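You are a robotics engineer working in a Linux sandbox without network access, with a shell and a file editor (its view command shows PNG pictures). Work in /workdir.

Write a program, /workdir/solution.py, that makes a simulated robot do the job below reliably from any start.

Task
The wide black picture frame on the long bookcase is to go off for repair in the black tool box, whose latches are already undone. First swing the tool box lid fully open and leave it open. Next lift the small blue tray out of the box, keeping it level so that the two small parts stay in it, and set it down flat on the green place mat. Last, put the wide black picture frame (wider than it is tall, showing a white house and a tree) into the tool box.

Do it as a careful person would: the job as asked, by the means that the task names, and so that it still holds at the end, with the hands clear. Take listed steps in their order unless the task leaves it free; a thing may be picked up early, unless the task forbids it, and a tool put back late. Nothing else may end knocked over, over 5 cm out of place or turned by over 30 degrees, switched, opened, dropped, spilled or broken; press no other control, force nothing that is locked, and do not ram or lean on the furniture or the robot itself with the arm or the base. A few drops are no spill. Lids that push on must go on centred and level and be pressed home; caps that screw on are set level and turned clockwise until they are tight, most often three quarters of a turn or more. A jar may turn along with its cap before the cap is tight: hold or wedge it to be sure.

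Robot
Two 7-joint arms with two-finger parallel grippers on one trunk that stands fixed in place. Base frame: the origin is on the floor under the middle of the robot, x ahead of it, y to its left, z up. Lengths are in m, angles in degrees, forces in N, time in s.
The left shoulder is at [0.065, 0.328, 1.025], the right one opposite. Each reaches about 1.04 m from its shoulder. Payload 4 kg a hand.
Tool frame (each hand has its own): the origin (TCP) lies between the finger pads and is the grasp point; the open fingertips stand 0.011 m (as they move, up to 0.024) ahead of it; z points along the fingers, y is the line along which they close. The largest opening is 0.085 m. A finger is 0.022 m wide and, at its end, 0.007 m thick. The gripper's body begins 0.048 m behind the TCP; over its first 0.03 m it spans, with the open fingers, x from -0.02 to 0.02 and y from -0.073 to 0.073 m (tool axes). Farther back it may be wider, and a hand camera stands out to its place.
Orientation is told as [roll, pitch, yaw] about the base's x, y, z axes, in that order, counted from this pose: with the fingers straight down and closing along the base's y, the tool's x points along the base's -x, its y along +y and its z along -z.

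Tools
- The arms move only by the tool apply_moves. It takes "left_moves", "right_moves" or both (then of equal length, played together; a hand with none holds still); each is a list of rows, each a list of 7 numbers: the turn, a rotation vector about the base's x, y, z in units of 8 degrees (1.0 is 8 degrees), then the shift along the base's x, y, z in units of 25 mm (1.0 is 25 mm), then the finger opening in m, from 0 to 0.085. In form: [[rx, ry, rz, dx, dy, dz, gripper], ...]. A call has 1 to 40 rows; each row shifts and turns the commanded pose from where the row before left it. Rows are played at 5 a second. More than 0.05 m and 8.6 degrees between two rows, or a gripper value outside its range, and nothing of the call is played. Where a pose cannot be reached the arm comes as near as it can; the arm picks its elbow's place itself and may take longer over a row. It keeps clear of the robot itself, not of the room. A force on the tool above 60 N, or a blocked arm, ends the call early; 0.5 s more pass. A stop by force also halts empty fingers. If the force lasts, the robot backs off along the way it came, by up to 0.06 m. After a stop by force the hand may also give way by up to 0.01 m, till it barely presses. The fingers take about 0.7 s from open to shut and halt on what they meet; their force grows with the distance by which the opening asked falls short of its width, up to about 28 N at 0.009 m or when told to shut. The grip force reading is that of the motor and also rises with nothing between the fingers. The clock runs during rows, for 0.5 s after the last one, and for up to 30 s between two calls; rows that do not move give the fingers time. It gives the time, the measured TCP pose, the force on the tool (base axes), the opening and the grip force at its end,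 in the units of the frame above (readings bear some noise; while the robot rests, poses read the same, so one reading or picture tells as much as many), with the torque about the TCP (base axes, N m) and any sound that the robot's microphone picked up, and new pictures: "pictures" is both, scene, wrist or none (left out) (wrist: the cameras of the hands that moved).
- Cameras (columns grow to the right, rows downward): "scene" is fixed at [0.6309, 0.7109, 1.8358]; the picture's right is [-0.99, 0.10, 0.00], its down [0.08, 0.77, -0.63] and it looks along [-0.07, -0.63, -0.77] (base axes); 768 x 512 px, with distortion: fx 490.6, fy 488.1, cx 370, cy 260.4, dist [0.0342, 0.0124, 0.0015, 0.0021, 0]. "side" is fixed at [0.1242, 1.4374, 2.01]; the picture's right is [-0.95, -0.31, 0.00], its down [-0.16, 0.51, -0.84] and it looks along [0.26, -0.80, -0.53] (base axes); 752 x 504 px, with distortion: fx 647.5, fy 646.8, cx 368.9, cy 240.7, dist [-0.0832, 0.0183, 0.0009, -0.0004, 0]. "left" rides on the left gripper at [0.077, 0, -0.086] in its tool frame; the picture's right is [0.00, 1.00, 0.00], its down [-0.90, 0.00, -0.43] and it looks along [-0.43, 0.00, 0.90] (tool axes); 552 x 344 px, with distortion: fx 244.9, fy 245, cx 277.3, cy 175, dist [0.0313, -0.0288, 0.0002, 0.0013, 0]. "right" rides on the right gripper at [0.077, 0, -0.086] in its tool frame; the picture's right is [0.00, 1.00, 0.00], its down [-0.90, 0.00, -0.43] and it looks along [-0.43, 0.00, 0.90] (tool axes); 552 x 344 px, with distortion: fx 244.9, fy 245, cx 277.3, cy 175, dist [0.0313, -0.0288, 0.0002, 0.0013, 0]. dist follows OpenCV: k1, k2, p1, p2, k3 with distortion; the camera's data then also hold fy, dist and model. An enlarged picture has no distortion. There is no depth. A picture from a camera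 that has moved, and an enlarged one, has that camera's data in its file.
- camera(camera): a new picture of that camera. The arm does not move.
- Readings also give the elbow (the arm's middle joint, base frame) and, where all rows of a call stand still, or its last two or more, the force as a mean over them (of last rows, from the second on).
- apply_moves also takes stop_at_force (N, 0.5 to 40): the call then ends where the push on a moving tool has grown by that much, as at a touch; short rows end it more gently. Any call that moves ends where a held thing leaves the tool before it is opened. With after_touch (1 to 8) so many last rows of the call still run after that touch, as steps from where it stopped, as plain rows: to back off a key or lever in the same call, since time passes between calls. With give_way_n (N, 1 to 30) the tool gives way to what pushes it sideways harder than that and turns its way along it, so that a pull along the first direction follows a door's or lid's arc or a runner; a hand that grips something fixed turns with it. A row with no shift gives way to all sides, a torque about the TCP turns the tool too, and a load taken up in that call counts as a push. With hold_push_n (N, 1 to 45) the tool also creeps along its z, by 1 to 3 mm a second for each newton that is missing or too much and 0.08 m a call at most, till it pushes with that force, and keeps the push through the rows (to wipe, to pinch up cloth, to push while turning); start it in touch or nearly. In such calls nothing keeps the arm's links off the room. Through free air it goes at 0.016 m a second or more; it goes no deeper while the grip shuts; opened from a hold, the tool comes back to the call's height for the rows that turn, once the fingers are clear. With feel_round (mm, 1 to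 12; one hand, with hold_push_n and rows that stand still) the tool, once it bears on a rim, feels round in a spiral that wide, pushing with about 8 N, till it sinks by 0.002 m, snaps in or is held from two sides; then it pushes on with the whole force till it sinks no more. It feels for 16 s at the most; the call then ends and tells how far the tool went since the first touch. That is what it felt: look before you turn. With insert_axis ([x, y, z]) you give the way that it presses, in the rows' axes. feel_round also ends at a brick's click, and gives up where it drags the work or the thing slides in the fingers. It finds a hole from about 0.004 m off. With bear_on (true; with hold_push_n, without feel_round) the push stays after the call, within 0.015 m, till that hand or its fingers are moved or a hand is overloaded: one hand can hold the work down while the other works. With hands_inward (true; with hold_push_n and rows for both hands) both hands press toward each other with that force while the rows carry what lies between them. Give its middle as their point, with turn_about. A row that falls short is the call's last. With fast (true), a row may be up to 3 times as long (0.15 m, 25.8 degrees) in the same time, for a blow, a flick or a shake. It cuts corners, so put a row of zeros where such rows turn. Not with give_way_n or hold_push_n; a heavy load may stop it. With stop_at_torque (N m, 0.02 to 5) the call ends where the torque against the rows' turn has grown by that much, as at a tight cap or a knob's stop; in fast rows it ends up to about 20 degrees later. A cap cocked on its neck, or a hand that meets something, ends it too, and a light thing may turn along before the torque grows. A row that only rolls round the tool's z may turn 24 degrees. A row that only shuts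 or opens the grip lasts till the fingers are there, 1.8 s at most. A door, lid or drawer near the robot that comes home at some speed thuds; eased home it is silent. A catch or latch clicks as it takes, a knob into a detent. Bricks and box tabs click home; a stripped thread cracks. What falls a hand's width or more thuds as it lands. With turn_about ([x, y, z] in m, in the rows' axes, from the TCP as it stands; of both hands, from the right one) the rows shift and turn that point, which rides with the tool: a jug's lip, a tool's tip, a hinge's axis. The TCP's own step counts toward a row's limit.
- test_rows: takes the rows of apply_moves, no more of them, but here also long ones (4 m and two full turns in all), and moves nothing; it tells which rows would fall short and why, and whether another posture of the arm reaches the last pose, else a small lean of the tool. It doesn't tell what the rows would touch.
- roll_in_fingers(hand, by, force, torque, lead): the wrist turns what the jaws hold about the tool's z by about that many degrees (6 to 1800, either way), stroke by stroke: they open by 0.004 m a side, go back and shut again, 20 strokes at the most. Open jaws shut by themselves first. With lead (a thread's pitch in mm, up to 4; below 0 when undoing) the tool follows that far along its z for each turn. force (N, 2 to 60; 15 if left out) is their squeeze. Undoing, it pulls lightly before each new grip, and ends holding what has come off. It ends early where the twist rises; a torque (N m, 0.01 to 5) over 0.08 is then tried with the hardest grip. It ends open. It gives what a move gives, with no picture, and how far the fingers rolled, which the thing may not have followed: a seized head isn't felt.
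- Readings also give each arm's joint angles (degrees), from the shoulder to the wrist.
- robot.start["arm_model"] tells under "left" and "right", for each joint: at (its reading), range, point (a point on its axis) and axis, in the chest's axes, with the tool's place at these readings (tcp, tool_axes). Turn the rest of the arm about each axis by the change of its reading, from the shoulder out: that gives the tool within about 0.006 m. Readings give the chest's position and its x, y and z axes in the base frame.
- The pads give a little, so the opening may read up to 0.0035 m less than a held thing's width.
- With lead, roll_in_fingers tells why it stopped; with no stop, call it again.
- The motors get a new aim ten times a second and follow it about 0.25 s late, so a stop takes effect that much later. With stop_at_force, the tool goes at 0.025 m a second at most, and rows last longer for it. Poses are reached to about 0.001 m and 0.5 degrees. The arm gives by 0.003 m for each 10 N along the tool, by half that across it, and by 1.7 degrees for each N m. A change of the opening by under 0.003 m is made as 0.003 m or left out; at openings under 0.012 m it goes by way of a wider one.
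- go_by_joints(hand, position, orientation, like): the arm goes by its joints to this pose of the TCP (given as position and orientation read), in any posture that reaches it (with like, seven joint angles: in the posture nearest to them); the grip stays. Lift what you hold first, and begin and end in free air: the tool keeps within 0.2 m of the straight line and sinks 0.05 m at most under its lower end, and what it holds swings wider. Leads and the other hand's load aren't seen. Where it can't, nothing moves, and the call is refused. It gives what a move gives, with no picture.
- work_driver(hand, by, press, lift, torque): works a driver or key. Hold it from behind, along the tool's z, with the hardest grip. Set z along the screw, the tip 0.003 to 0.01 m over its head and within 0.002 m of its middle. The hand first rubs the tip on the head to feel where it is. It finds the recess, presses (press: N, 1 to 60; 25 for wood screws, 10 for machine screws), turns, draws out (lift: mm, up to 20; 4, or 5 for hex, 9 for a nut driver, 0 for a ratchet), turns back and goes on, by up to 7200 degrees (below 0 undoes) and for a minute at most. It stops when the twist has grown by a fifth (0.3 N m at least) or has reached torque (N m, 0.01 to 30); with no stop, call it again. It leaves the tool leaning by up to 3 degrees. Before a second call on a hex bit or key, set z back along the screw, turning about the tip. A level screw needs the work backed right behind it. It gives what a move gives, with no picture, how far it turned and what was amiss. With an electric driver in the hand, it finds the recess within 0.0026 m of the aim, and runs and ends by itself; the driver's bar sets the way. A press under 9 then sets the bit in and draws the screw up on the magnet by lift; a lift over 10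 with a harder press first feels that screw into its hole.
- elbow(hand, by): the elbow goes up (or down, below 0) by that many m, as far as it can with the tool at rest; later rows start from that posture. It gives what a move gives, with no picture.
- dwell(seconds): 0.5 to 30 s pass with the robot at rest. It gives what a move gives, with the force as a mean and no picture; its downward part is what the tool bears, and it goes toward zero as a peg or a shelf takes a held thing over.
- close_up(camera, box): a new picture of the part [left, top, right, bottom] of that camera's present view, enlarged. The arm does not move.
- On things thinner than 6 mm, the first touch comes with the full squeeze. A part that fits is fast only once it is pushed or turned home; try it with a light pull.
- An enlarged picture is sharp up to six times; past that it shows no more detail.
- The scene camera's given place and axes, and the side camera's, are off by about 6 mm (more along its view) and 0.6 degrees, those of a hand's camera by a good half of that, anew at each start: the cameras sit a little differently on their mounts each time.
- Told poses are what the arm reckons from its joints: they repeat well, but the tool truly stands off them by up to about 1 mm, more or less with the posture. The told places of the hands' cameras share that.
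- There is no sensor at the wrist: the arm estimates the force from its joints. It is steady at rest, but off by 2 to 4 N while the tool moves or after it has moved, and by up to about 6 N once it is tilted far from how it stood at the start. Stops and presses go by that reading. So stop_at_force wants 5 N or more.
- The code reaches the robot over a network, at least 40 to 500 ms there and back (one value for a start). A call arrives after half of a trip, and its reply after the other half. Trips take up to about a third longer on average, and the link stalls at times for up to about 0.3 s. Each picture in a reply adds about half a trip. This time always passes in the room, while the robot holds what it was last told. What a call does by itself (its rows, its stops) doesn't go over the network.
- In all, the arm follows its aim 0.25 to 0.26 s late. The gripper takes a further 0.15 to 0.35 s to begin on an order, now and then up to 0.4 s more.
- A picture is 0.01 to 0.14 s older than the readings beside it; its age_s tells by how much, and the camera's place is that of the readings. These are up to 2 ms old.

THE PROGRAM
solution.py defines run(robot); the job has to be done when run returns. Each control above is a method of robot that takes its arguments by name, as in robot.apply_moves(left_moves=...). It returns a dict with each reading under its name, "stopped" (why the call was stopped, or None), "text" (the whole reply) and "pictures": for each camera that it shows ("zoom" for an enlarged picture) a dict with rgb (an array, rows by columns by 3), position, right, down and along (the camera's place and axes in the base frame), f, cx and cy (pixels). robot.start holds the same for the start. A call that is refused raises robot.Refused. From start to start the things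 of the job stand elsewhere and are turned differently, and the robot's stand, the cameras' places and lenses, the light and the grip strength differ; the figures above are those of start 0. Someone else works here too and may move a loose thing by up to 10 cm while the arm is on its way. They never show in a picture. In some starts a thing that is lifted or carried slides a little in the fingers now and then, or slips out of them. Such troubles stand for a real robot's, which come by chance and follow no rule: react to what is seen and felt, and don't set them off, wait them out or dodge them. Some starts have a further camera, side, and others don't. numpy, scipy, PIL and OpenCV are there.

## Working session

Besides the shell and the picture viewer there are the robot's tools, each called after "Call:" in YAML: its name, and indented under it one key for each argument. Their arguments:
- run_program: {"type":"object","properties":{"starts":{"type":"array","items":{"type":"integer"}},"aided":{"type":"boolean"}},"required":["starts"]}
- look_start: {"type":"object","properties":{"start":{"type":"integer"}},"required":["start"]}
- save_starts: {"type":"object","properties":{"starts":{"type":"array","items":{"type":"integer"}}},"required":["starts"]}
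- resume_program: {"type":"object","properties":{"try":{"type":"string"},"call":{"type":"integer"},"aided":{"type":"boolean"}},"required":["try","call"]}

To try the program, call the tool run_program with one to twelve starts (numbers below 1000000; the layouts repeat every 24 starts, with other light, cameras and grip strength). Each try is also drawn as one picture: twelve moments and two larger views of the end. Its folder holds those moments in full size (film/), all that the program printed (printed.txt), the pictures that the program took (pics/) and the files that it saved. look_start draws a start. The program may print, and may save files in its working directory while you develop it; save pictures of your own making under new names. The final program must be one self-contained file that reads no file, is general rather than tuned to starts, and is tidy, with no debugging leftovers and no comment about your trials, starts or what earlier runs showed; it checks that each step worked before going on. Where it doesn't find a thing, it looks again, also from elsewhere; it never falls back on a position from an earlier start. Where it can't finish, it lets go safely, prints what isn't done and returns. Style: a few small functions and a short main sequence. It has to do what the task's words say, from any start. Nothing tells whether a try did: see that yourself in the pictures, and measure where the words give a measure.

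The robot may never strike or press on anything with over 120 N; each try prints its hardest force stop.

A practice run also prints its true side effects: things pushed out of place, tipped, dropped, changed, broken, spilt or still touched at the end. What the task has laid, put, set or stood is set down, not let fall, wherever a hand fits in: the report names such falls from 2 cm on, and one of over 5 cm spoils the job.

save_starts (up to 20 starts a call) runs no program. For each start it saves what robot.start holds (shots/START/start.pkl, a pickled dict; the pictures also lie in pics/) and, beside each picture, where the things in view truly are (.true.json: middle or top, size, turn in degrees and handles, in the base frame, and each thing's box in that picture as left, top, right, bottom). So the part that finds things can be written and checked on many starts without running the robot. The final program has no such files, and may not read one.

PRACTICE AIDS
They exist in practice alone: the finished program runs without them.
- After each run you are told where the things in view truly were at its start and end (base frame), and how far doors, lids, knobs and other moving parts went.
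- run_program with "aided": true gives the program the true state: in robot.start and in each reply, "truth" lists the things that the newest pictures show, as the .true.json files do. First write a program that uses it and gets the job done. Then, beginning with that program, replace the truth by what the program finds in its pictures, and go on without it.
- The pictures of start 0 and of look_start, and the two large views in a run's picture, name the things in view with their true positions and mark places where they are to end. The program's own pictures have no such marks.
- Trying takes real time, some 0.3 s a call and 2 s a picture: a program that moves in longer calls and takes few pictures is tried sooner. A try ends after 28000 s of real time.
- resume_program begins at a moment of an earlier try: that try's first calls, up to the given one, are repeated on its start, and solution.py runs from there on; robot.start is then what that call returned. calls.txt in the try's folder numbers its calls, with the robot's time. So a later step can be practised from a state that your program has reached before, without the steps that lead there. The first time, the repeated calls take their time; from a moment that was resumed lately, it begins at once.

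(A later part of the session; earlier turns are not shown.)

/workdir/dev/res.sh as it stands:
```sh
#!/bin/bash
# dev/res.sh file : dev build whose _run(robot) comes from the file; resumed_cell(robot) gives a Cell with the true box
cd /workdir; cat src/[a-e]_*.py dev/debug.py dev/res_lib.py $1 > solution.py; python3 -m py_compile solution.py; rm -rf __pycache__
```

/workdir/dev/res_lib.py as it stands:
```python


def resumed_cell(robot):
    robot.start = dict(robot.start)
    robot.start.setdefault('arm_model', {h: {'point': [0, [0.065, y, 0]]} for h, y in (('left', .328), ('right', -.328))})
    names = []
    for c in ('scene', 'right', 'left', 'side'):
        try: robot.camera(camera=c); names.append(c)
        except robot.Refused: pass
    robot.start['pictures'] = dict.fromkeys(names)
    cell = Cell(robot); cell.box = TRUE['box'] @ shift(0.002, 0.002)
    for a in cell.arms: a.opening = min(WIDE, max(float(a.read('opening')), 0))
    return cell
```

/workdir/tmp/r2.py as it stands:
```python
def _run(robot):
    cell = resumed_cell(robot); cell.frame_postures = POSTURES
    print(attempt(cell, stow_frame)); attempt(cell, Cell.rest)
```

```bash
cd /workdir; dev/res.sh tmp/r2.py; grep -n go_by runs/028_start152/calls.txt | sed -n 8,24p | tr '\n' ';'; echo; grep -n -A7 "#126 r" runs/028_start152/log.txt | cut -c1-120; sed -n 154,158p runs/024_start154/calls.txt; sed -n 118,120p runs/024_start135/calls.txt
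```

```text
158:158 300.9 s go_by_joints;166:166 313.2 s go_by_joints;178:178 333.7 s go_by_joints;203:203 418.9 s go_by_joints;211:211 429.3 s go_by_joints;223:223 455.6 s go_by_joints;248:248 540.8 s go_by_joints;256:256 551.4 s go_by_joints;268:268 579.3 s go_by_joints;293:293 660.8 s go_by_joints;301:301 672.7 s go_by_joints;313:313 699.9 s go_by_joints;338:338 778.5 s go_by_joints;346:346 789.1 s go_by_joints;358:358 817.8 s go_by_joints;383:383 901.6 s go_by_joints;391:391 912.3 s go_by_joints;
120:  #126 r t526 n19 p[ 735.  -316.5  967.8] o[   0   25 -179] F[-0.4 -0.9 -0.3] op50.8 q[-22  45 -47  74  45  52 -29] 
121-      held [('picture f', [-43.0, 1.0, -22.0], 102)]
122-  #127 r t528 n3 p[ 734.6 -316.8  968.2] o[   0   25 -179] F[0.2 0.2 0.9] op75.1 q[-23  45 -47  74  45  52 -29]   
123-  #128 r t531 n13 p[ 710.7 -316.9 1106.4] o[   0   25 -179] F[ 0.  -0.2 -0.1] op75.1 q[-23  37 -52  61  38  70 -21] 
124-  #129 r t536 n9 p[ 415.3 -324.  1260.3] o[   0   52 -179] F[-0.2  0.6  0.2] op75.1 q[-60 -33 -19 107 -46  66  46]  
125-  #130 r t537 n1 p[ 415.4 -324.  1260.2] o[   0   52 -179] F[-0.2  0.4  0.1] op85.2 q[-60 -33 -19 107 -46  66  46]  
126-  #131 r t541 n0 p[ 415.2 -332.3 1259.3] o[  0  52 180] F[-2.  -0.8  0.1] op85.2 q[  0 -28   1 108   0  48   1]   
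127-  #132 l t542 n4 p[ 390.9  197.  1261. ] o[  0  52 159] F[ 1.5 -0.1 -0.4] op84.8 q[  8 -28  -6 108 -11  49  10]   
154 286.5 s apply_moves
155 287.7 s apply_moves
156 289.1 s go_by_joints
157 289.2 s camera
158 289.5 s camera
118 203.7 s apply_moves
119 205.1 s go_by_joints
120 205.3 s camera
```

Call:
resume_program:
  try: "runs/028_start152"
  call: 248
  aided: true

```text
start 152: the program ran to its end; ended at 741 s after 84 calls; force stops 0; side effects: none; picture: runs/029_start152/film.png
truly, at the start (base frame, m): tool box lid middle [0.727, 0.06, 1.095], turned to -0.0 degrees (shut 0.0, open 100.0); cork place mat middle [0.73, 0.39, 0.931], turned -90.0 degrees; picture frame middle [0.746, -0.253, 1.002], turned 138.0 degrees; tool box left latch middle [0.597, 0.172, 1.02], turned to 90.0 degrees (shut 0.0, open 90.0); tool box right latch middle [0.597, -0.052, 1.02], turned to 90.0 degrees (shut 0.0, open 90.0); disc case middle [0.678, 0.341, 0.812], turned -90.0 degrees; disc case middle [0.677, 0.377, 0.812], turned -90.0 degrees; disc case middle [0.679, 0.305, 0.812], turned -90.0 degrees; disc case middle [0.682, 0.317, 0.812], turned -90.0 degrees; disc case middle [0.681, 0.293, 0.812], turned -90.0 degrees; disc case middle [0.683, 0.353, 0.812], turned -90.0 degrees; disc case middle [0.679, 0.269, 0.812], turned -90.0 degrees; disc case middle [0.686, 0.329, 0.812], turned -90.0 degrees; disc case middle [0.685, 0.365, 0.812], turned -90.0 degrees; disc case middle [0.68, 0.401, 0.812], turned -90.0 degrees; disc case middle [0.678, 0.257, 0.812], turned -90.0 degrees
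truly, at the end (base frame, m): tool box lid middle [0.899, 0.063, 1.153], turned to 100.0 degrees (shut 0.0, open 100.0); label dish middle [0.73, 0.392, 0.943], turned -45.0 degrees; cork place mat middle [0.73, 0.39, 0.931], turned -90.0 degrees; picture frame middle [0.73, -0.02, 0.95], turned -89.0 degrees; gig box top [0.733, 0.062, 0.934], turned -90.0 degrees; tool box left latch middle [0.6, 0.173, 1.02], turned to 90.0 degrees (shut 0.0, open 90.0); tool box right latch middle [0.601, -0.051, 1.02], turned to 90.0 degrees (shut 0.0, open 90.0); fader cap middle [0.715, 0.406, 0.943], turned -44.0 degrees
truly, parts that move: tool box lid turns from 0 (shut) to 100 (open) degrees: -0 at the start, -0 to 100 on the way, 100 at the end; tool box left latch turns from 0 (shut) to 90 (open) degrees: 90 at the start, 90 to 90 on the way, 90 at the end; tool box right latch turns from 0 (shut) to 90 (open) degrees: 90 at the start, 90 to 90 on the way, 90 at the end
stow_frame: the right hand did not get there (stopped in row 7 (right hand): the held thing left the tool; the commanded pose is now the measured one)
True
```

Call:
resume_program:
  try: "runs/024_start154"
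  call: 156
  aided: true

```text
start 154: the program ran to its end; ended at 399 s after 50 calls; force stops 0; side effects: none; picture: runs/030_start154/film.png
truly, at the start (base frame, m): tool box lid middle [0.677, 0.06, 1.095], turned to -0.0 degrees (shut 0.0, open 100.0); cork place mat middle [0.68, 0.39, 0.931], turned -90.0 degrees; picture frame middle [0.66, -0.302, 1.002], turned -61.0 degrees; tool box left latch middle [0.547, 0.172, 1.02], turned to 90.0 degrees (shut 0.0, open 90.0); tool box right latch middle [0.547, -0.052, 1.02], turned to 90.0 degrees (shut 0.0, open 90.0); disc case middle [0.628, 0.341, 0.812], turned -90.0 degrees; disc case middle [0.627, 0.377, 0.812], turned -90.0 degrees; disc case middle [0.629, 0.305, 0.812], turned -90.0 degrees; disc case middle [0.632, 0.317, 0.812], turned -90.0 degrees; disc case middle [0.633, 0.353, 0.812], turned -90.0 degrees; disc case middle [0.631, 0.293, 0.812], turned -90.0 degrees; disc case middle [0.636, 0.329, 0.812], turned -90.0 degrees; disc case middle [0.635, 0.365, 0.812], turned -90.0 degrees; disc case middle [0.629, 0.269, 0.812], turned -90.0 degrees; disc case middle [0.63, 0.401, 0.812], turned -90.0 degrees; disc case middle [0.628, 0.257, 0.812], turned -90.0 degrees
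truly, at the end (base frame, m): tool box lid middle [0.846, 0.061, 1.153], turned to 100.0 degrees (shut 0.0, open 100.0); label dish middle [0.678, 0.377, 0.943], turned -15.0 degrees; cork place mat middle [0.68, 0.39, 0.931], turned -90.0 degrees; picture frame middle [0.684, 0.008, 1.006], turned 71.0 degrees; gig box top [0.68, 0.06, 0.934], turned -90.0 degrees; tool box left latch middle [0.546, 0.171, 1.02], turned to 90.0 degrees (shut 0.0, open 90.0); tool box right latch middle [0.548, -0.053, 1.02], turned to 90.0 degrees (shut 0.0, open 90.0); fader cap middle [0.66, 0.382, 0.943], turned -15.0 degrees; fader cap middle [0.697, 0.372, 0.943], turned -15.0 degrees
truly, parts that move: tool box lid turns from 0 (shut) to 100 (open) degrees: -0 at the start, -0 to 100 on the way, 100 at the end; tool box left latch turns from 0 (shut) to 90 (open) degrees: 90 at the start, 90 to 90 on the way, 90 at the end; tool box right latch turns from 0 (shut) to 90 (open) degrees: 90 at the start, 90 to 90 on the way, 90 at the end
True
```

```bash
cd /workdir; for s in 120 121 125 126 127; do echo $s $(tail -1 runs/023_start$s/calls.txt); done; grep -c . solution.py; tail -4 solution.py
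```

```text
120 135 209.9 s go_by_joints
121 133 236.4 s go_by_joints
125 174 289.3 s go_by_joints
126 135 239.1 s go_by_joints
127 158 292.6 s go_by_joints
888
    return cell
def _run(robot):
    cell = resumed_cell(robot); cell.frame_postures = POSTURES
    print(attempt(cell, stow_frame)); attempt(cell, Cell.rest)
```

```bash
cd /workdir && ls && wc -l src/* && cat dev/build.sh && cat dev/res.sh && cat tmp/r2.py
```

```text
dev
old
pics
runs
shots
solution.py
src
start0
tmp
  219 src/a_geom.py
  237 src/b_see.py
  113 src/c_arm.py
  182 src/d_plan.py
  251 src/e_steps.py
 1002 total
#!/bin/bash
cd /workdir
if [ "$1" = final ]; then cat src/[a-e]_*.py > solution.py; else cat src/[a-e]_*.py dev/debug.py > solution.py; fi
python3 -m py_compile solution.py && wc -l solution.py; rm -rf __pycache__
#!/bin/bash
# dev/res.sh file : dev build whose _run(robot) comes from the file; resumed_cell(robot) gives a Cell with the true box
cd /workdir; cat src/[a-e]_*.py dev/debug.py dev/res_lib.py $1 > solution.py; python3 -m py_compile solution.py; rm -rf __pycache__
def _run(robot):
    cell = resumed_cell(robot); cell.frame_postures = POSTURES
    print(attempt(cell, stow_frame)); attempt(cell, Cell.rest)
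```

```bash
cd /workdir && cat src/a_geom.py src/b_see.py
```

```text
"""Open the tool box, move the blue tray to the green mat, stand the black frame in the box.

Things are found by fitting simple block models to the pictures. Grasps are chosen among many
candidates by reach and clearance, and every step is checked before the next one begins.
Poses are 4 x 4 matrices in the base frame; lengths are in m, angles in degrees.
"""
import collections
import copy
import itertools

import cv2
import numpy as np
from scipy.spatial.transform import Rotation

SHELF = 0.93            # height of the bookcase top
HANDS = ("left", "right")


class Trouble(Exception):
    """A step could not be done this time."""


# ---------------------------------------------------------------- geometry

def shift(x=0.0, y=0.0, z=0.0):
    pose = np.eye(4)
    pose[:3, 3] = x, y, z
    return pose


def turn(axes, degrees):
    pose = np.eye(4)
    pose[:3, :3] = Rotation.from_euler(axes, degrees, degrees=True).as_matrix()
    return pose


def placed(x, y, yaw, z=SHELF):
    return shift(x, y, z) @ turn("z", yaw)


def inverse(pose):
    return np.linalg.inv(pose)


def apply(pose, points):
    """Points (n x 3) carried by one pose or by a stack of poses."""
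    return points @ np.swapaxes(pose[..., :3, :3], -1, -2) + pose[..., None, :3, 3]


def difference(start, end):
    """The rotation vector and the shift that lead from one pose to another."""
    rotation = Rotation.from_matrix(end[:3, :3] @ start[:3, :3].T)
    return rotation.as_rotvec(degrees=True), end[:3, 3] - start[:3, 3]


def apart(start, ends):
    """The distance from one pose to each of the others."""
    return np.linalg.norm(ends[..., :3, 3] - start[:3, 3], axis=-1)


def swing(start, ends):
    """The angle of the turn from one pose to each of the others."""
    cosine = ((start[:3, :3] * ends[..., :3, :3]).sum((-1, -2)) - 1) / 2
    return np.degrees(np.arccos(np.clip(cosine, -1, 1)))


def near(start, ends, distance, angle):
    return (apart(start, ends) < distance) & (swing(start, ends) < angle)


def between(start, end, part):
    rotation, offset = difference(start, end)
    pose = shift(*(start[:3, 3] + part * offset))
    pose[:3, :3] = Rotation.from_rotvec(part * rotation, degrees=True).as_matrix() @ start[:3, :3]
    return pose


def heading(vector):
    return np.degrees(np.arctan2(vector[1], vector[0]))


def block(x, y, z, pose=np.eye(4)):
    """A cuboid, given by its three ranges in a frame, as (middle pose, half sizes)."""
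    ranges = np.array([x, y, z], float)
    return pose @ shift(*ranges.mean(1)), np.ptp(ranges, axis=1) / 2


def moved(pose, blocks):
    return [(pose @ middle, half) for middle, half in blocks]


def grown(blocks, margin):
    return [(middle, half + margin) for middle, half in blocks]


def corners(blocks):
    signs = np.array(list(itertools.product((-1, 1), repeat=3)))
    return np.vstack([apply(middle, signs * half) for middle, half in blocks])


def wires(blocks, radius):
    """The blocks' edges as thin blocks."""
    return [(middle @ shift(*half * np.insert(signs, axis, 0)), np.where(np.arange(3) == axis, half, radius))
            for middle, half in blocks for axis in range(3) for signs in itertools.product((-1, 1), repeat=2)]


def surface(blocks, count):
    """About count points spread evenly over the blocks' faces, their normals, and the area of each."""
    area = sum(8 * half @ np.roll(half, 1) for _, half in blocks) / count
    points, normals = [], []
    for (middle, half), axis, side in itertools.product(blocks, range(3), (-1, 1)):
        n = int(round(4 * half[axis - 1] * half[axis - 2] / area))
        face = np.full((n, 3), float(side))
        face[:, axis - 1] = 2 * (np.arange(n) + 0.5) / max(n, 1) - 1
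        face[:, axis - 2] = 2 * ((np.arange(n) * 0.618034 + 0.5) % 1) - 1
        points.append(apply(middle, face * half))
        normals.append(np.tile(side * middle[:3, axis], (n, 1)))
    return np.vstack(points), np.vstack(normals), area


def as_balls(blocks, count=300):
    points = np.vstack([surface(blocks, count)[0], corners(blocks)])
    return np.c_[points, np.zeros(len(points))]


def clearance(poses, balls, blocks):
    """The least gap between balls (x, y, z, radius), carried by each of the poses, and the blocks."""
    gap = np.full(np.shape(poses)[:-2], np.inf)
    for middle, half in blocks:
        out = np.abs(apply(inverse(middle) @ poses, balls[:, :3])) - half
        distance = np.linalg.norm(np.maximum(out, 0), axis=-1) + np.minimum(out.max(-1), 0)
        gap = np.minimum(gap, (distance - balls[:, 3]).min(-1))
    return gap


# ---------------------------------------------------------------- the things
# Each thing's origin is the middle of its foot. The box's x points from its latches to its hinge.

RIM = 0.127             # height of the box's rim
FLOOR = 0.004           # height of the box's floor
OPEN = 100.0            # the lid's angle at its stop
HINGE = shift(0.106, 0, 0.123)
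LID_REACH = 0.209       # from the hinge to the lid's front face
WALL = 0.21             # from the box's middle to the wall behind it
EDGE = -0.137           # from the box's middle to the bookcase's front edge

SHUT_BOX = [block((-0.099, 0.099), (-0.197, 0.197), (0, 0.18))]
BODY = [block((-0.1, 0.1), (-0.197, 0.197), (0, RIM))]
LID = [block((-LID_REACH, -0.003), (-0.199, 0.199), (0.004, 0.055))]
BOX_WALLS = [block((-0.104, -0.093), (-0.2, 0.2), (0, RIM)), block((0.093, 0.112), (-0.2, 0.2), (0, RIM)),
             block((-0.1, 0.1), (-0.2, -0.189), (0, RIM)), block((-0.1, 0.1), (0.189, 0.2), (0, RIM))]
LATCHES = [block((-0.162, -0.1), (y - 0.026, y + 0.026), (0.082, 0.102)) for y in (-0.112, 0.112)]
BOOKCASE = [block((EDGE, WALL), (-2, 2), (-0.02, 0))]
BACK_WALL = [block((WALL, 1), (-2, 2), (0, 2))]

MAT_TOP = 0.003
MAT = [block((-0.117, 0.117), (-0.097, 0.097), (0, MAT_TOP))]

TRAY_END, TRAY_SIDE, TRAY_TOP, TRAY_WALL = 0.065, 0.05, 0.02, 0.004
TRAY = [block((-TRAY_SIDE, TRAY_SIDE), (-TRAY_END, TRAY_END), (0, TRAY_TOP))]
PART = [block((-0.008, 0.008), (-0.008, 0.008), (TRAY_WALL, 0.016))]

# The frame faces its -y. SLAB is the middle of its bottom edge, with z up along the leaning slab.
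FRAME_HALF, FRAME_TALL, FRAME_THICK, BORDER, STRUT_WIDTH = 0.086, 0.1445, 0.012, 0.012, 0.052
SLAB = shift(0, -0.0256, 0.0012) @ turn("x", -12)
STRUT = shift(0, 0.0295, 0) @ turn("x", 18.5)
FRAME = [block((-FRAME_HALF, FRAME_HALF), (-FRAME_THICK / 2, FRAME_THICK / 2), (0, FRAME_TALL), SLAB),
         block((-STRUT_WIDTH / 2, STRUT_WIDTH / 2), (-0.0015, 0.0015), (0, 0.094), STRUT)]
PHOTO = [block((BORDER - FRAME_HALF, FRAME_HALF - BORDER), (-0.005, -0.005), (BORDER, FRAME_TALL - BORDER), SLAB)]
OUTLINE = wires(FRAME, 0.002) + PHOTO
# The middles of the top and side edges, with z pointing out of the slab.
FRAME_EDGES = [SLAB @ shift(z=FRAME_TALL)] + [FRAME[0][0] @ turn("y", side) @ shift(z=FRAME_HALF) for side in (90, -90)]
# How the frame may come to rest: on its strut, on its bottom edge alone, on either side, or on its face.
STANDING, FACE_DOWN = np.eye(4), shift(z=FRAME_THICK / 2) @ turn("x", 90) @ inverse(FRAME[0][0])
POSTURES = [STANDING, inverse(SLAB), *(shift(z=2 * FRAME_HALF) @ inverse(edge) for edge in FRAME_EDGES[1:]), FACE_DOWN]


def posture_of(frame):
    return max(POSTURES, key=lambda posture: posture[2, :3] @ frame[2, :3])


def lid_pose(box, angle):
    return box @ HINGE @ turn("y", angle)


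def opened_box(box):
    return moved(box, BODY) + moved(lid_pose(box, OPEN), LID)


def within(poses, blocks, ground, margin=0.0):
    """Whether the blocks at each of the poses lie over the ground, a block about the origin."""
    return (np.abs(apply(poses, corners(blocks))[..., :2]) < ground[0][1][:2] - margin).all((-1, -2))


def on_mat(tray, mat, margin=0.0):
    return within(inverse(mat) @ tray, TRAY, MAT, margin)


def finger_reach(opening):
    """How far the fingertips stand ahead of the TCP; they swing on links 57 mm long."""
    return np.sqrt(0.0573 ** 2 - (opening / 2 - 0.0055) ** 2) - 0.033


def finger_balls(opening):
    tip = finger_reach(opening)
    return np.array([(x, side * (opening / 2 + 0.004), tip - back, 0.0045)
                     for side in (-1, 1) for x in (-0.0065, 0.0065) for back in (0.0045, 0.014, 0.024, 0.034)])


def hand_balls(opening):
    """The gripper behind its finger pads, with camera, plug and wrist, as balls in the tool frame."""
    balls = [(0, 0, -0.07, 0.022), (0.084, 0, -0.1, 0.02), (0.055, 0, -0.115, 0.014)]
    balls += [(0, 0, z, 0.04) for z in np.arange(-0.13, -0.29, -0.025)] + [(0, 0, -0.31, 0.055)]
    for side in (-1, 1):
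        balls += [(0, side * (opening / 2 + 0.016), -0.032, 0.016), (0, side * 0.03, -0.066, 0.019),
                  (0, side * (0.044 + opening / 8), -0.06, 0.019), (0, side * 0.045, -0.088, 0.02),
                  (-0.04, side * 0.006, -0.098, 0.018), (-0.04, side * 0.006, -0.113, 0.018),
                  (0.06, side * 0.03, -0.155, 0.02), (0.06, side * 0.01, -0.155, 0.02)]
    return np.array(balls)


# ---------------------------------------------------------------- seeing

NOT_DARK, NOT_LIGHT, DARK, LIGHT, GREEN, BLUE, VIVID, DARK_EDGE = range(8)


def colour_evidence(rgb):
    """For each colour class a picture of how much each pixel speaks for it, from -1 to 1."""
    red, green, blue = cv2.GaussianBlur(rgb.astype(np.float32), (0, 0), 0.7).transpose(2, 0, 1)
    bright, warm = red + green + blue, red - blue
    blueness = ((blue - red) / (blue + red + 30) - 0.04) / 0.06
    dark = np.min([(0.52 - bright / np.percentile(bright, 88)) / 0.1,
                   (0.40 - warm / max(np.percentile(warm, 88), 1)) / 0.1, -blueness], axis=0)
    over_red, over_blue = np.log((green + 8) / (red + 8)), np.log((green + 8) / (blue + 8))
    greenness = 0.7 * over_red + 0.3 * over_blue
    greenness = np.minimum((greenness - np.percentile(greenness, 25) - 0.125) / 0.06, (green - blue - 15) / 8)
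    greenness[blueness > 0] = 0         # the tray may hide the mat
    vivid = np.maximum((-over_red - 0.2) / 0.15, (over_red + over_blue - 0.06) / 0.15)
    slope = np.hypot(*np.gradient(np.log(cv2.GaussianBlur(bright, (0, 0), 1.3) + 30)))
    edge = (slope / (np.median(slope[bright <= np.percentile(bright, 30)]) + 1e-4) / 2 - 1) * (dark > 0)
    evidence = [np.minimum(-dark, 0), np.minimum(dark, 0), dark, -dark, greenness, blueness, vivid, edge]
    return np.clip(evidence, -1, 1).astype(np.float32)


class View:
    """One picture, freed of distortion, as colour evidence; there is none where the robot is in the way."""

    def __init__(self, picture, robot_balls):
        self.lens = np.array([[picture["f"], 0, picture["cx"]],
                              [0, picture.get("fy", picture["f"]), picture["cy"]], [0, 0, 1]], float)
        self.pose = shift(*picture["position"])
        self.pose[:3, :3] = np.transpose([picture["right"], picture["down"], picture["along"]])
        distortion = np.array(picture.get("dist", np.zeros(5)), float)
        self.maps = np.array([cv2.undistort(layer, self.lens, distortion)
                              for layer in colour_evidence(picture["rgb"])])
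        height, width = self.maps.shape[1:]
        rays = np.dstack(np.broadcast_arrays(*np.meshgrid(np.arange(width), np.arange(height)), 1))
        rays = rays[1::3, 1::3] @ inverse(self.lens).T
        self.rays = rays / np.linalg.norm(rays, axis=-1, keepdims=True)
        seen, radius = apply(inverse(self.pose), robot_balls[:, :3]), robot_balls[:, 3] + 0.004
        tangent = np.sqrt(np.maximum((seen ** 2).sum(1) - radius ** 2, 0))
        self.valid = ~((self.rays @ seen.T > tangent) & (tangent > 0.03)).any(-1)
        self.valid[[0, -1]] = self.valid[:, [0, -1]] = False

    def evidence(self, seen, colours):
        """For points in the camera's frame: whether they can be judged, and the evidence for their colours."""
        flat = seen[..., :2] / np.maximum(seen[..., 2:], 0.005)
        pixels = np.rint(flat * self.lens[[0, 1], [0, 1]] + self.lens[:2, 2]).astype(int)
        column = np.clip(pixels[..., 0], 0, self.maps.shape[2] - 2)
        row = np.clip(pixels[..., 1], 0, self.maps.shape[1] - 2)
        return self.valid[row // 3, column // 3], self.maps[colours, row, column]

    def meets(self, blocks):
        """Which lines of sight pass through the blocks."""
        met = np.zeros_like(self.valid)
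        for middle, half in blocks:
            local = inverse(middle) @ self.pose
            rays = self.rays @ local[:3, :3].T + 1e-12
            depths = np.array([(side * half - local[:3, 3]) / rays for side in (-1, 1)])
            met |= depths.max(0).min(-1) > np.maximum(depths.min(0).max(-1), 0)
        return met

    def without(self, blocks, backdrop=None):
        """This view with no evidence where the blocks are, nor beside the backdrop if one is given."""
        view = copy.copy(self)
        view.valid = self.valid & ~self.meets(blocks) & (self.meets(backdrop) if backdrop else True)
        return view


class Model:
    """Coloured points on a thing's surface, to be held against views."""

    def __init__(self, blocks, colour, count):
        self.points, self.normals, self.area = surface(blocks, count)
        self.colours = colour(self.points, self.normals) if callable(colour) else np.full(len(self.points), colour)

    def measure(self, poses, views):
        """For each pose: the evidence summed over the area that it would cover, and that area."""
        support, extent = np.zeros((2, len(poses)))
        for view, first in itertools.product(views, range(0, len(poses), 2000)):
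            part = slice(first, first + 2000)
            relative = (inverse(view.pose) @ poses[part]).astype(np.float32)
            seen = apply(relative, self.points.astype(np.float32))
            normals = self.normals.astype(np.float32) @ np.swapaxes(relative[:, :3, :3], 1, 2)
            facing = np.maximum(-np.einsum("pnk,pnk->pn", seen, normals), 0)
            valid, evidence = view.evidence(seen, self.colours)
            weight = self.area * facing / np.einsum("pnk,pnk->pn", seen, seen) ** 1.5 * valid
            support[part] += (weight * evidence).sum(1)
            extent[part] += (weight * (self.colours >= DARK)).sum(1)
        return support, extent

    def match(self, poses, views, doubt=0.001):
        """How well the views agree with each pose, from -1 to 1; near 0 where it covers less than the doubt."""
        support, extent = self.measure(np.reshape(poses, (-1, 4, 4)), views)
        return support / (extent + doubt)

    def refine(self, pose, views, step=0.008):
        """The best pose near by, found by sliding and turning the thing on its support."""
        while step > 0.0004:
            origin = shift(*apply(pose, self.points).mean(0))
            trials = np.array([origin @ placed(step * x, step * y, 500 * step * yaw, 0) @ inverse(origin) @ pose
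                               for x, y, yaw in itertools.product((0, -1, 1), repeat=3)])
            best = self.measure(trials, views)[0].argmax()
            pose, step = trials[best], step if best else step / 2
        return pose


def grid(xs, ys, yaws, base=np.eye(4)):
    """Poses at all the given places and turns in the base pose's frame."""
    spots = np.array([shift(x, y) for x in xs for y in ys])
    turns = np.array([turn("z", yaw) for yaw in yaws])
    return (base @ spots[:, None] @ turns[None]).reshape(-1, 4, 4)


def best_fit(blocks, colour, views, *groups, tries=1):
    """Refine the most promising poses of each group; gives the best one and how well it matches."""
    coarse, fine, found = Model(blocks, colour, 250), Model(blocks, colour, 5000), []
    for poses in groups:
        support, extent = coarse.measure(poses, views)
        promise = support + 0.5 * extent        # a partial overlap counts for a start
        for _ in range(tries):
            rough = poses[promise.argmax()]
            pose = fine.refine(rough, views)
            found.append(pose if near(pose, poses, 0.02, 15).any() else rough)
            promise[near(rough, poses, 0.04, 32)] = -np.inf
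    pose = found[fine.match(found, views, 0.03).argmax()]
    # The cameras disagree by a few pixels, which blurs thin outlines; so the best single view counts half.
    alone = max(fine.match(fine.refine(pose, [view], 0.002), [view], 0.004)[0] for view in views)
    return pose, (fine.match(pose, views, 0.01)[0] + alone) / 2


def frame_colours(points, normals):
    """Dark, but for what lies behind the photo as seen from the front."""
    on_slab = apply(inverse(SLAB), points)
    photo = ((normals @ SLAB[:3, 1] < -0.8) & (np.abs(on_slab[:, 0]) < FRAME_HALF - BORDER)
             & ((np.abs(on_slab[:, 2] - FRAME_TALL / 2) < FRAME_TALL / 2 - BORDER) | (on_slab[:, 1] > 0)))
    return np.where(photo, NOT_DARK, DARK)


def outline_colours(points, normals):
    """In the black box the frame shows only by its edges and its photo."""
    (middle, half), = PHOTO
    photo = (np.abs(apply(inverse(middle), points)) < half + 1e-6).all(1)
    return np.where(photo, np.where(normals @ SLAB[:3, 1] < 0, LIGHT, NOT_LIGHT), DARK_EDGE)


def locate_box(views):
    """The shut box, anywhere about the robot: a dark block in light surroundings, its hinge on the far side."""
    places = np.arange(-1.1, 1.1, 0.03)
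    poses = grid(places, places, np.arange(0, 360, 10), shift(z=SHELF))
    distance = np.linalg.norm(poses[:, :2, 3], axis=1)
    ahead = np.einsum("pk,pk->p", poses[:, :2, 0], poses[:, :2, 3])
    poses = poses[(distance < 1.05) & (ahead > 0.45) & (poses[:, 0, 3] > -0.1)]
    inside = Model(SHUT_BOX, DARK, 150).match(poses, views, 0.03)
    score = inside - np.maximum(Model(grown(SHUT_BOX, 0.07), DARK, 150).match(poses, views), 0)
    model = Model(SHUT_BOX, DARK, 8000)
    pose = model.refine(poses[score.argmax()], views)
    return pose, model.match(pose, views)[0]


def on_top(views, box):
    """The views of what stands on the bookcase; the box and the dark things below the edge tell nothing."""
    return [view.without(grown(opened_box(box), 0.008), moved(box, BOOKCASE + BACK_WALL)) for view in views]


def over_rim(views, box):
    """The views without those walls of the box that hide its inside."""
    def front_walls(x, y):
        return grown(moved(box, itertools.compress(BOX_WALLS, (x < -0.1, x > 0.1, y < -0.2, y > 0.2))), 0.004)
    return [view.without(front_walls(*(inverse(box) @ view.pose)[:2, 3])) for view in views]


def against_box(views, box):
    """The views of what has the inside of the box behind it, without the box's own edges."""
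    return [view.without(moved(box, wires(BODY, 0.008)), grown(opened_box(box), -0.006))
            for view in over_rim(views, box)]


def beside(box, step, yaws):
    """Poses all over the bookcase on both sides of the box."""
    sides = np.arange(0.23, 0.72, step)
    return grid(np.arange(EDGE + 0.015, WALL - 0.02, step), np.r_[-sides, sides], yaws, box)


def locate_mat(views, box):
    return best_fit(MAT, GREEN, on_top(views, box), beside(box, 0.02, range(0, 180, 15)))


def locate_tray(views, box):
    """The tray on the floor of the box or on the bookcase."""
    inside = grid(np.arange(-0.05, 0.051, 0.0125), np.arange(-0.14, 0.141, 0.0125), range(0, 180, 10), box)
    outside = beside(box, 0.025, range(0, 180, 15))
    return best_fit(TRAY, BLUE, over_rim(views, box), inside @ shift(z=FLOOR), outside @ shift(z=MAT_TOP))


def locate_frame(views, box, postures):
    """The frame on the bookcase, in one of the postures."""
    views, groups = on_top(views, box), []
    for posture in postures:
        step, yaws = (0.03, range(0, 180, 15)) if posture is FACE_DOWN else (0.015, range(0, 360, 12))
        poses = beside(box, step, yaws) @ posture
        groups.append(poses[clearance(poses, as_balls(FRAME, 30), moved(box, BODY + BACK_WALL)) > -0.015])
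    pose, match = best_fit(FRAME, frame_colours, views, *groups, tries=5)
    if posture_of(pose) is not FACE_DOWN:
        return pose, match
    # Only the strut tells top from bottom: by its faint edges, and where it shows beside the slab.
    both = np.array([pose, pose @ inverse(FACE_DOWN) @ turn("z", 180) @ FACE_DOWN])
    edges = Model(wires(FRAME[1:], 0.002), DARK_EDGE, 1000).measure(both, views)[0]
    views = [view.without(grown(moved(pose, FRAME[:1]), 0.005)) for view in views]
    support = Model(FRAME[1:], DARK, 1000).measure(both, views)[0] + 0.2 * edges
    return both[support.argmax()], match - 0.45        # a flat shadow looks a little alike


def locate_frame_inside(views, box):
    """The frame on the floor of the box, in any posture."""
    spots = grid(np.arange(-0.06, 0.061, 0.01), np.arange(-0.15, 0.151, 0.01), range(0, 360, 6), shift(z=FLOOR))
    groups = [box @ poses[within(poses, FRAME, BODY)] for poses in (spots @ posture for posture in POSTURES)]
    return best_fit(OUTLINE, outline_colours, against_box(views, box), *groups, tries=4)


def locate_parts(views, tray):
    """Where the small red and green parts lie, in the tray's frame."""
    seen = Model(TRAY, BLUE, 3000).refine(tray, views, 0.004)
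    spots = grid(np.arange(-0.04, 0.041, 0.002), np.arange(-0.056, 0.057, 0.002), [0])
    match, parts = Model(PART, VIVID, 150).match(seen @ spots, views, 0.0001), []
    while match.max() > 0.25 and len(parts) < 2:
        parts.append(spots[match.argmax()])
        match[np.linalg.norm(spots[:, :3, 3] - parts[-1][:3, 3], axis=1) < 0.015] = -1
    return parts


def lid_angle(views, box):
    angles = np.arange(0, 112, 2.0)
    poses = np.array([lid_pose(box, angle) for angle in angles])
    views = [view.without(moved(box, BODY)) for view in views]
    return angles[Model(LID, DARK, 3000).measure(poses, views)[0].argmax()]
```

```bash
cd /workdir && cat src/c_arm.py src/d_plan.py
```

```text
# ---------------------------------------------------------------- the arms

UPPER_ARM, FOREARM, WRIST = 0.421, 0.314, 0.31
FAST, BRISK, GENTLE, CREEP = 0.04, 0.018, 0.012, 0.002      # the length of a row
WIDE = 0.085


def pointing(azimuth, pitch, roll=0.0):
    """Fingers down with the camera ahead, then pitched forward, faced round and rolled."""
    return turn("z", azimuth) @ turn("y", -pitch) @ turn("x", 180) @ turn("z", roll)


def fill_in(way, step=0.02, angle=8.0):
    """The poses along a way, no farther apart than a step and an angle."""
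    poses = [way[0]]
    for start, end in zip(way, way[1:]):
        rotation, offset = difference(start, end)
        count = int(np.ceil(max(np.linalg.norm(offset) / step, np.linalg.norm(rotation) / angle, 1e-6)))
        poses += [between(start, end, (n + 1) / count) for n in range(count)]
    return np.array(poses)


class Arm:
    def __init__(self, robot, name):
        self.robot, self.name = robot, name
        self.reading = robot.start
        self.opening = WIDE
        self.shoulder = np.add(robot.start["chest position"], robot.start["arm_model"][name]["point"][1])

    def read(self, what):
        return np.array(self.reading[f"{self.name}_{what}"], float)

    @property
    def pose(self):
        return shift(*self.read("position")) @ turn("xyz", self.read("orientation")) @ turn("y", 180)

    def balls(self):
        """The whole arm as balls in the base frame."""
        hand = np.vstack([finger_balls(self.read("opening")), hand_balls(self.read("opening"))])
        hand[:, :3] = apply(self.pose, hand[:, :3])
        joints = [self.shoulder, self.read("elbow"), (self.pose @ shift(z=-WRIST))[:3, 3]]
        links = np.vstack([np.linspace(start, end, 12) for start, end in zip(joints, joints[1:])])
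        return np.vstack([hand, np.c_[links, np.full(len(links), 0.06)]])

    def strain(self, poses):
        """How near the poses come to the limits of reach and wrist bend: 0 is easy, infinite is too far."""
        along = poses[..., :3, 2]
        span = poses[..., :3, 3] - WRIST * along - self.shoulder
        length = np.linalg.norm(span, axis=-1)
        span = span / length[..., None]
        up = np.array([0, 0, 1.0]) - span[..., 2:] * span
        up /= np.linalg.norm(up, axis=-1, keepdims=True)
        cosine = np.clip((length ** 2 + FOREARM ** 2 - UPPER_ARM ** 2) / (2 * length * FOREARM), -1, 1)[..., None]
        forearm = cosine * span - np.sqrt(1 - cosine ** 2) * up
        bend = np.degrees(np.arccos(np.clip((forearm * along).sum(-1), -1, 1)))
        worst = np.max([(length - 0.64) / 0.088, (0.34 - length) / 0.08, (bend - 92) / 24], axis=0)
        return np.where(worst > 1, np.inf, np.maximum(worst, 0) ** 2)

    def rows(self, way, step, angle=None):
        poses = fill_in([self.pose, *way], step, angle or min(7.5, 350 * step))
        steps = [difference(start, end) for start, end in zip(poses, poses[1:])]
        return [[*(rotation / 8).tolist(), *(offset / 0.025).tolist(), self.opening] for rotation, offset in steps]

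    def can_follow(self, way):
        reply = self.robot.test_rows(**{f"{self.name}_moves": self.rows(way, 1.0, 90)})
        return not any("fall short" in key for key in reply)

    def play(self, rows, **options):
        for first in range(0, len(rows), 40):
            self.reading = self.robot.apply_moves(**{f"{self.name}_moves": rows[first:first + 40]}, **options)
            if self.reading["stopped"]:
                break

    def move(self, way, step=FAST, **options):
        """Follow the way to its end; a stop or a shortfall is trouble."""
        self.play(self.rows(way, step), **options)
        if not near(self.pose, way[-1], 0.012, 4):
            raise Trouble(f"the {self.name} hand did not get there ({self.reading['stopped'] or 'out of reach'})")

    def touch(self, goal, step=CREEP, force=5.0):
        """Go toward the goal till something is felt."""
        self.play(self.rows([goal], step, 2), stop_at_force=force)

    def grip(self, opening):
        self.opening = opening
        self.play([[0, 0, 0, 0, 0, 0, opening]] * 3)

    def holds(self, width):
        """Whether the fingers are kept apart by a thing of about that width."""
        return abs(self.read("opening") - width) < 0.006 and self.read("opening") > self.opening + 0.002

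    def ready(self, target=None, azimuth=0.0):
        """A pose in free air, close to the body, from which the hand's camera looks toward a target or an azimuth."""
        if target is not None:
            azimuth = heading(target[:2, 3] - self.shoulder[:2])
        return placed(*self.shoulder[:2], azimuth, 1.26) @ shift(0.36) @ pointing(0, 52)

    def rest(self):
        """Draw the empty hand back and up, and go to the ready pose with the elbow up and the wrist untwisted."""
        home = self.ready()
        if near(self.pose, home, 0.005, 2):
            return
        if np.linalg.norm(self.pose[:2, 3] - self.shoulder[:2]) > 0.38:
            back = self.pose @ shift(z=-0.055)
            self.play(self.rows([back, shift(z=max(SHELF + RIM + 0.05 - back[2, 3], 0)) @ back], GENTLE))
            self.move([self.ready(self.pose)])
        self.opening = WIDE
        self.move([shift(z=max(home[2, 3] - 0.04 - self.pose[2, 3], 0)) @ self.pose])
        orientation = Rotation.from_matrix((home @ turn("y", 180))[:3, :3]).as_euler("xyz", degrees=True)
        self.reading = self.robot.go_by_joints(hand=self.name, position=home[:3, 3].tolist(),
                                               orientation=orientation.tolist(), like=[0, -23, 0, 102, 0, 50, 0])


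# ---------------------------------------------------------------- choosing ways

LIP, LIP_WIDTH = shift(-0.218, 0, 0.007), 0.07      # the tab on the lid's front, in the hinge's frame
CARRY = RIM + 0.032                                 # how high a load is lifted to pass over the rim
WIDE_BERTH = 0.024                                  # the room that a load gets up there, in case it slides

# held is the tool's pose in the thing's frame. Each entry is a pair of such poses, one in which the open
# fingers come astride the thing and one in which they shut; it lets the hand come at a slant, at a cost.
Grasp = collections.namedtuple("Grasp", "opening width held entries costs")
Plan = collections.namedtuple("Plan", "opening width way")


def whole_hand(opening):
    return np.vstack([finger_balls(opening), hand_balls(opening)])


def drawn_back(box, distance):
    """A shift toward the front of the bookcase."""
    return shift(*-distance * box[:3, 0])


def box_obstacles(box):
    """What a hand or its load must keep off when the lid stands open."""
    return moved(box, BOX_WALLS + LATCHES + BACK_WALL) + moved(lid_pose(box, OPEN), LID)


def narrowness(poses, balls, obstacles, least=0.005):
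    """The cost of coming near the obstacles; it is infinite where the gap is less than the least."""
    gaps = clearance(poses, balls, obstacles)
    return np.where(gaps > least, 0.008 / np.maximum(gaps, least), np.inf)


def cheapest_first(options):
    return (option[1:] for option in sorted(options, key=lambda option: option[0]) if option[0] < np.inf)


def first_that_works(arm, plans, what):
    for plan in itertools.islice(plans, 40):
        if arm.can_follow(plan.way):
            return plan
    raise Trouble(f"no way to the {what} was found")


def lip_pose(box, angle, stance):
    """Where the hand is when it pinches the lip's two ends so that the lid swings clear of the pads' corners."""
    lip = (lid_pose(box, angle) @ LIP)[:3, 3]
    below_middle = 0.0052 + 0.009 * stance[2, 2]
    pivot = shift(-below_middle * np.sign(stance[2, 0]), 0, finger_reach(LIP_WIDTH) - 0.0036 - 0.0005 * stance[2, 2])
    return placed(*lip[:2], heading(box[:2, 0]), lip[2]) @ stance @ inverse(pivot)


def lid_plans(arm, box):
    """Ways to come to the lip and swing it, the easiest first. The lip pivots, so the hand keeps its stance."""
    obstacles, options = moved(box, grown(SHUT_BOX, 0.005) + LATCHES + BOOKCASE), []
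    for pitch, roll in itertools.product((90, 83, 76, 68, 60, 52), (0, 180)):
        arc = [lip_pose(box, angle, pointing(0, pitch, roll)) for angle in np.linspace(0, OPEN, 5)]
        way = [drawn_back(box, 0.03) @ shift(z=0.025) @ arc[0], *arc, arc[-1] @ shift(z=-0.055)]
        if clearance(fill_in([arm.pose, way[0]]), whole_hand(WIDE), obstacles).min() > 0.005:
            options.append((arm.strain(np.array(way)).max() + (90 - pitch) / 40 + swing(arm.pose, way[0]) / 180, way))
    return (Plan(WIDE, LIP_WIDTH, way) for way, in cheapest_first(options))


def lift_spots(box, pose, load, obstacles):
    """Poses just off the ground near a thing, where it is well over the bookcase and has the lid behind it."""
    centre = shift(*apply(pose, load[:, :3]).mean(0)) @ turn("z", heading(box[:2, 0]))
    spots = grid(np.arange(-0.175, 0.076, 0.025), np.arange(-0.12, 0.121, 0.04), (0, -20, 20), centre)
    spots = shift(z=0.012) @ spots @ inverse(centre) @ pose
    depths = apply(inverse(box) @ spots, load[:, :3])[..., 0]
    return spots[(depths.mean(1) > -0.04) & (depths.max(1) < 0.1) & (clearance(spots, load, obstacles) > 0.004)]


def carry_plans(arm, box, blocks, pose, grasps, goals, goal_costs, obstacles, height=CARRY):
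    """Ways (hover, astride, shut, raised, lifted, midway, over the goal, at the goal) for a thing, the best first."""
    load, up = as_balls(blocks), shift(z=height)
    raised = lift_spots(box, pose, load, obstacles)
    lifted = shift(z=height - 0.012) @ drawn_back(box, 0.015) @ raised
    spot_costs = (apart(pose, raised) / 0.06 + swing(pose, raised) / 40
                  + narrowness(raised, load, obstacles) + narrowness(lifted, load, obstacles, least=WIDE_BERTH))
    options = []
    for grasp in grasps if len(raised) else []:
        hand, entries = whole_hand(grasp.opening), pose @ grasp.entries
        entry_costs = grasp.costs + (arm.strain(entries) + narrowness(entries, hand, obstacles)).max(1)
        if entry_costs.min() == np.inf:
            continue
        lift_costs = spot_costs + narrowness(raised @ grasp.held, hand, obstacles) + arm.strain(lifted @ grasp.held)
        costs = (entry_costs.min() + lift_costs.min() + swing(arm.pose, pose @ grasp.held) / 120
                 + goal_costs + swing(pose, goals) / 160
                 + narrowness(goals @ grasp.held, hand, obstacles) + arm.strain(up @ goals @ grasp.held))
        entry, spot = entries[entry_costs.argmin()], lift_costs.argmin()
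        options += [(costs[n], grasp, entry, spot, goals[n]) for n in np.argsort(costs)[:4]]
    least = min(0.003, clearance(pose, load, obstacles) - 0.003)
    for grasp, entry, spot, goal in cheapest_first(options):
        hand, hovers = whole_hand(grasp.opening), (entry[0] @ shift(z=-0.09), shift(z=0.1) @ entry[0])
        for hover, swerve in itertools.product(hovers, (0, 0.025, 0.05)):
            midway = drawn_back(box, swerve) @ between(lifted[spot], up @ goal, 0.6)
            stations = np.array([raised[spot], lifted[spot], midway, up @ goal, goal])
            way, aloft = [hover, *entry, *stations @ grasp.held], fill_in(stations[1:-1])
            if (clearance(aloft, load, obstacles).min() > WIDE_BERTH
                    and clearance(aloft @ grasp.held, hand, obstacles).min() > WIDE_BERTH / 2
                    and arm.strain(fill_in(way)).max() < np.inf
                    and clearance(fill_in([arm.pose, hover]), hand, moved(pose, blocks)).min() > 0.008
                    and clearance(fill_in([arm.pose, *way]), hand, obstacles).min() > 0.004
                    and clearance(fill_in(way), hand_balls(grasp.opening), moved(box, BOOKCASE)).min() > 0.012
                    and clearance(fill_in([pose, *stations]), load, obstacles).min() > least):
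                yield Plan(grasp.opening, grasp.width, way)
                break


def leaning(opening, width, held, cost, most):
    """A grasp in which the hand may come leaning along its closing line; it rights itself as it lifts."""
    slants = np.arange(-most, most + 1, 7)
    picks = np.array([held @ shift(z=-abs(slant) / 3600) @ turn("x", slant) for slant in slants])
    return Grasp(opening, width, held, np.stack([picks, picks], axis=1), cost + abs(slants) / 5)


def tray_grasps(parts, opening=0.032):
    """Pinches of one of the tray's walls that keep clear of the other walls and of the parts."""
    walls = [(0, TRAY_END, TRAY_SIDE), (180, TRAY_END, TRAY_SIDE), (90, TRAY_SIDE, TRAY_END), (270, TRAY_SIDE, TRAY_END)]
    fingers = np.vstack([finger_balls(opening), finger_balls(opening / 3)])
    parts = [one for part in parts for one in moved(part, PART)]
    for (yaw, out, half), along, facing, pitch in itertools.product(walls, np.arange(-0.03, 0.031, 0.01),
                                                                    (0, 180), range(-10, 36, 5)):
        height = TRAY_WALL + 0.002 + 0.024 * np.cos(np.radians(pitch)) + 0.011 * abs(np.sin(np.radians(pitch)))
        held = shift(along, out - TRAY_WALL / 2, height) @ pointing(facing, pitch)
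        room = half - TRAY_WALL - np.abs(apply(held, fingers[:, :3])[:, 0]).max()
        held = turn("z", yaw) @ held
        if room > 0.01 and clearance(held, fingers, parts) > 0.004:
            yield leaning(opening, TRAY_WALL, held, abs(along) / 0.03 + abs(pitch) / 60, most=14)


def tray_plans(arm, box, tray, parts, mat):
    """Ways to a place well inside the mat; the hand keeps off whatever stands past the mat."""
    goals = grid((-0.02, 0, 0.02), (-0.015, 0, 0.015), range(0, 360, 15), mat @ shift(z=MAT_TOP))
    goals = goals[on_mat(goals, mat, margin=0.012)]
    sides = apply(inverse(box) @ mat, corners(MAT))[:, 1]
    past = (sides.max() + 0.01, 2) if sides.mean() > 0 else (-2, sides.min() - 0.01)
    obstacles = box_obstacles(box) + [block((EDGE, WALL), past, (0, 0.14), box)]
    return carry_plans(arm, box, TRAY, tray, tray_grasps(parts), goals, apart(mat, goals) / 0.06, obstacles)


def edge_grasps(posture, opening=0.055):
    """Pinches of the frame's uppermost edge; a hand that comes at a slant first tips the frame toward itself."""
    edge = max(FRAME_EDGES, key=lambda edge: (posture @ edge)[2, 3])
    tips, ground = np.arange(-32, 33, 8), [y for _, y, z in apply(posture, corners(FRAME)) if z < 0.004]
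    feet = [inverse(posture) @ shift(y=min(ground) if tip > 0 else max(ground)) for tip in tips]
    tipped = np.array([foot @ turn("x", tip) @ inverse(foot) for foot, tip in zip(feet, tips)])
    for along, slant, facing in itertools.product((0, 0.025, -0.025, 0.05, -0.05), range(-60, 61, 15), (0, 180)):
        depth = min(0.02, 0.036 * np.cos(np.radians(slant)) - 0.02 * abs(np.sin(np.radians(slant))))
        held = edge @ shift(along, 0, -depth) @ turn("y", slant) @ pointing(facing, 0)
        entries = np.stack([tipped @ held] * 2, axis=1)
        entries[:, 0, :3, 3] = held[:3, 3]
        if clearance(held, hand_balls(2 * FRAME_THICK), FRAME) > 0.004:
            costs = (along / 0.045) ** 2 + (slant / 48) ** 4 + (tips / 14) ** 2
            yield Grasp(opening, FRAME_THICK, held, entries, costs)


def strut_grasps(opening=0.075):
    """Pinches across the strut of the frame that lies on its face."""
    for facing, pitch in itertools.product((90, 270), range(-40, 41, 5)):
        held = inverse(FACE_DOWN) @ shift(0, 0.036, FRAME_THICK + 0.026) @ pointing(facing, pitch)
        yield leaning(opening, STRUT_WIDTH, held, abs(pitch) / 60, most=21)


def frame_plans(arm, box, frame):
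    """Ways to the floor of the box; failing those, to a handier place beside it."""
    posture, side = posture_of(frame), (inverse(box) @ frame)[1, 3]
    grasps = list(strut_grasps() if posture is FACE_DOWN else edge_grasps(posture))
    if posture[2, 2] > 0.9:
        posture = STANDING

    def plans(goals, costs, height):
        goals, costs, obstacles = goals[costs < np.inf], costs[costs < np.inf], box_obstacles(box)
        return itertools.islice(carry_plans(arm, box, FRAME, frame, grasps, goals, costs, obstacles, height), 25)

    inside = grid((-0.025, 0, 0.025), np.arange(-4, 5) * 0.028, range(0, 360, 10), box @ shift(z=FLOOR)) @ posture
    yield from plans(inside, 2 * narrowness(inside, as_balls(FRAME), moved(box, BOX_WALLS), least=0.016), CARRY)
    if abs(side) > 0.2:
        handy = box @ placed(-0.04, np.copysign(0.38, side), -90 if posture is FACE_DOWN else 0, 0)
        outside = grid([0], [0], range(0, 360, 15), handy) @ posture
        yield from plans(outside, swing(handy @ posture, outside) / 20, 0.04)
```

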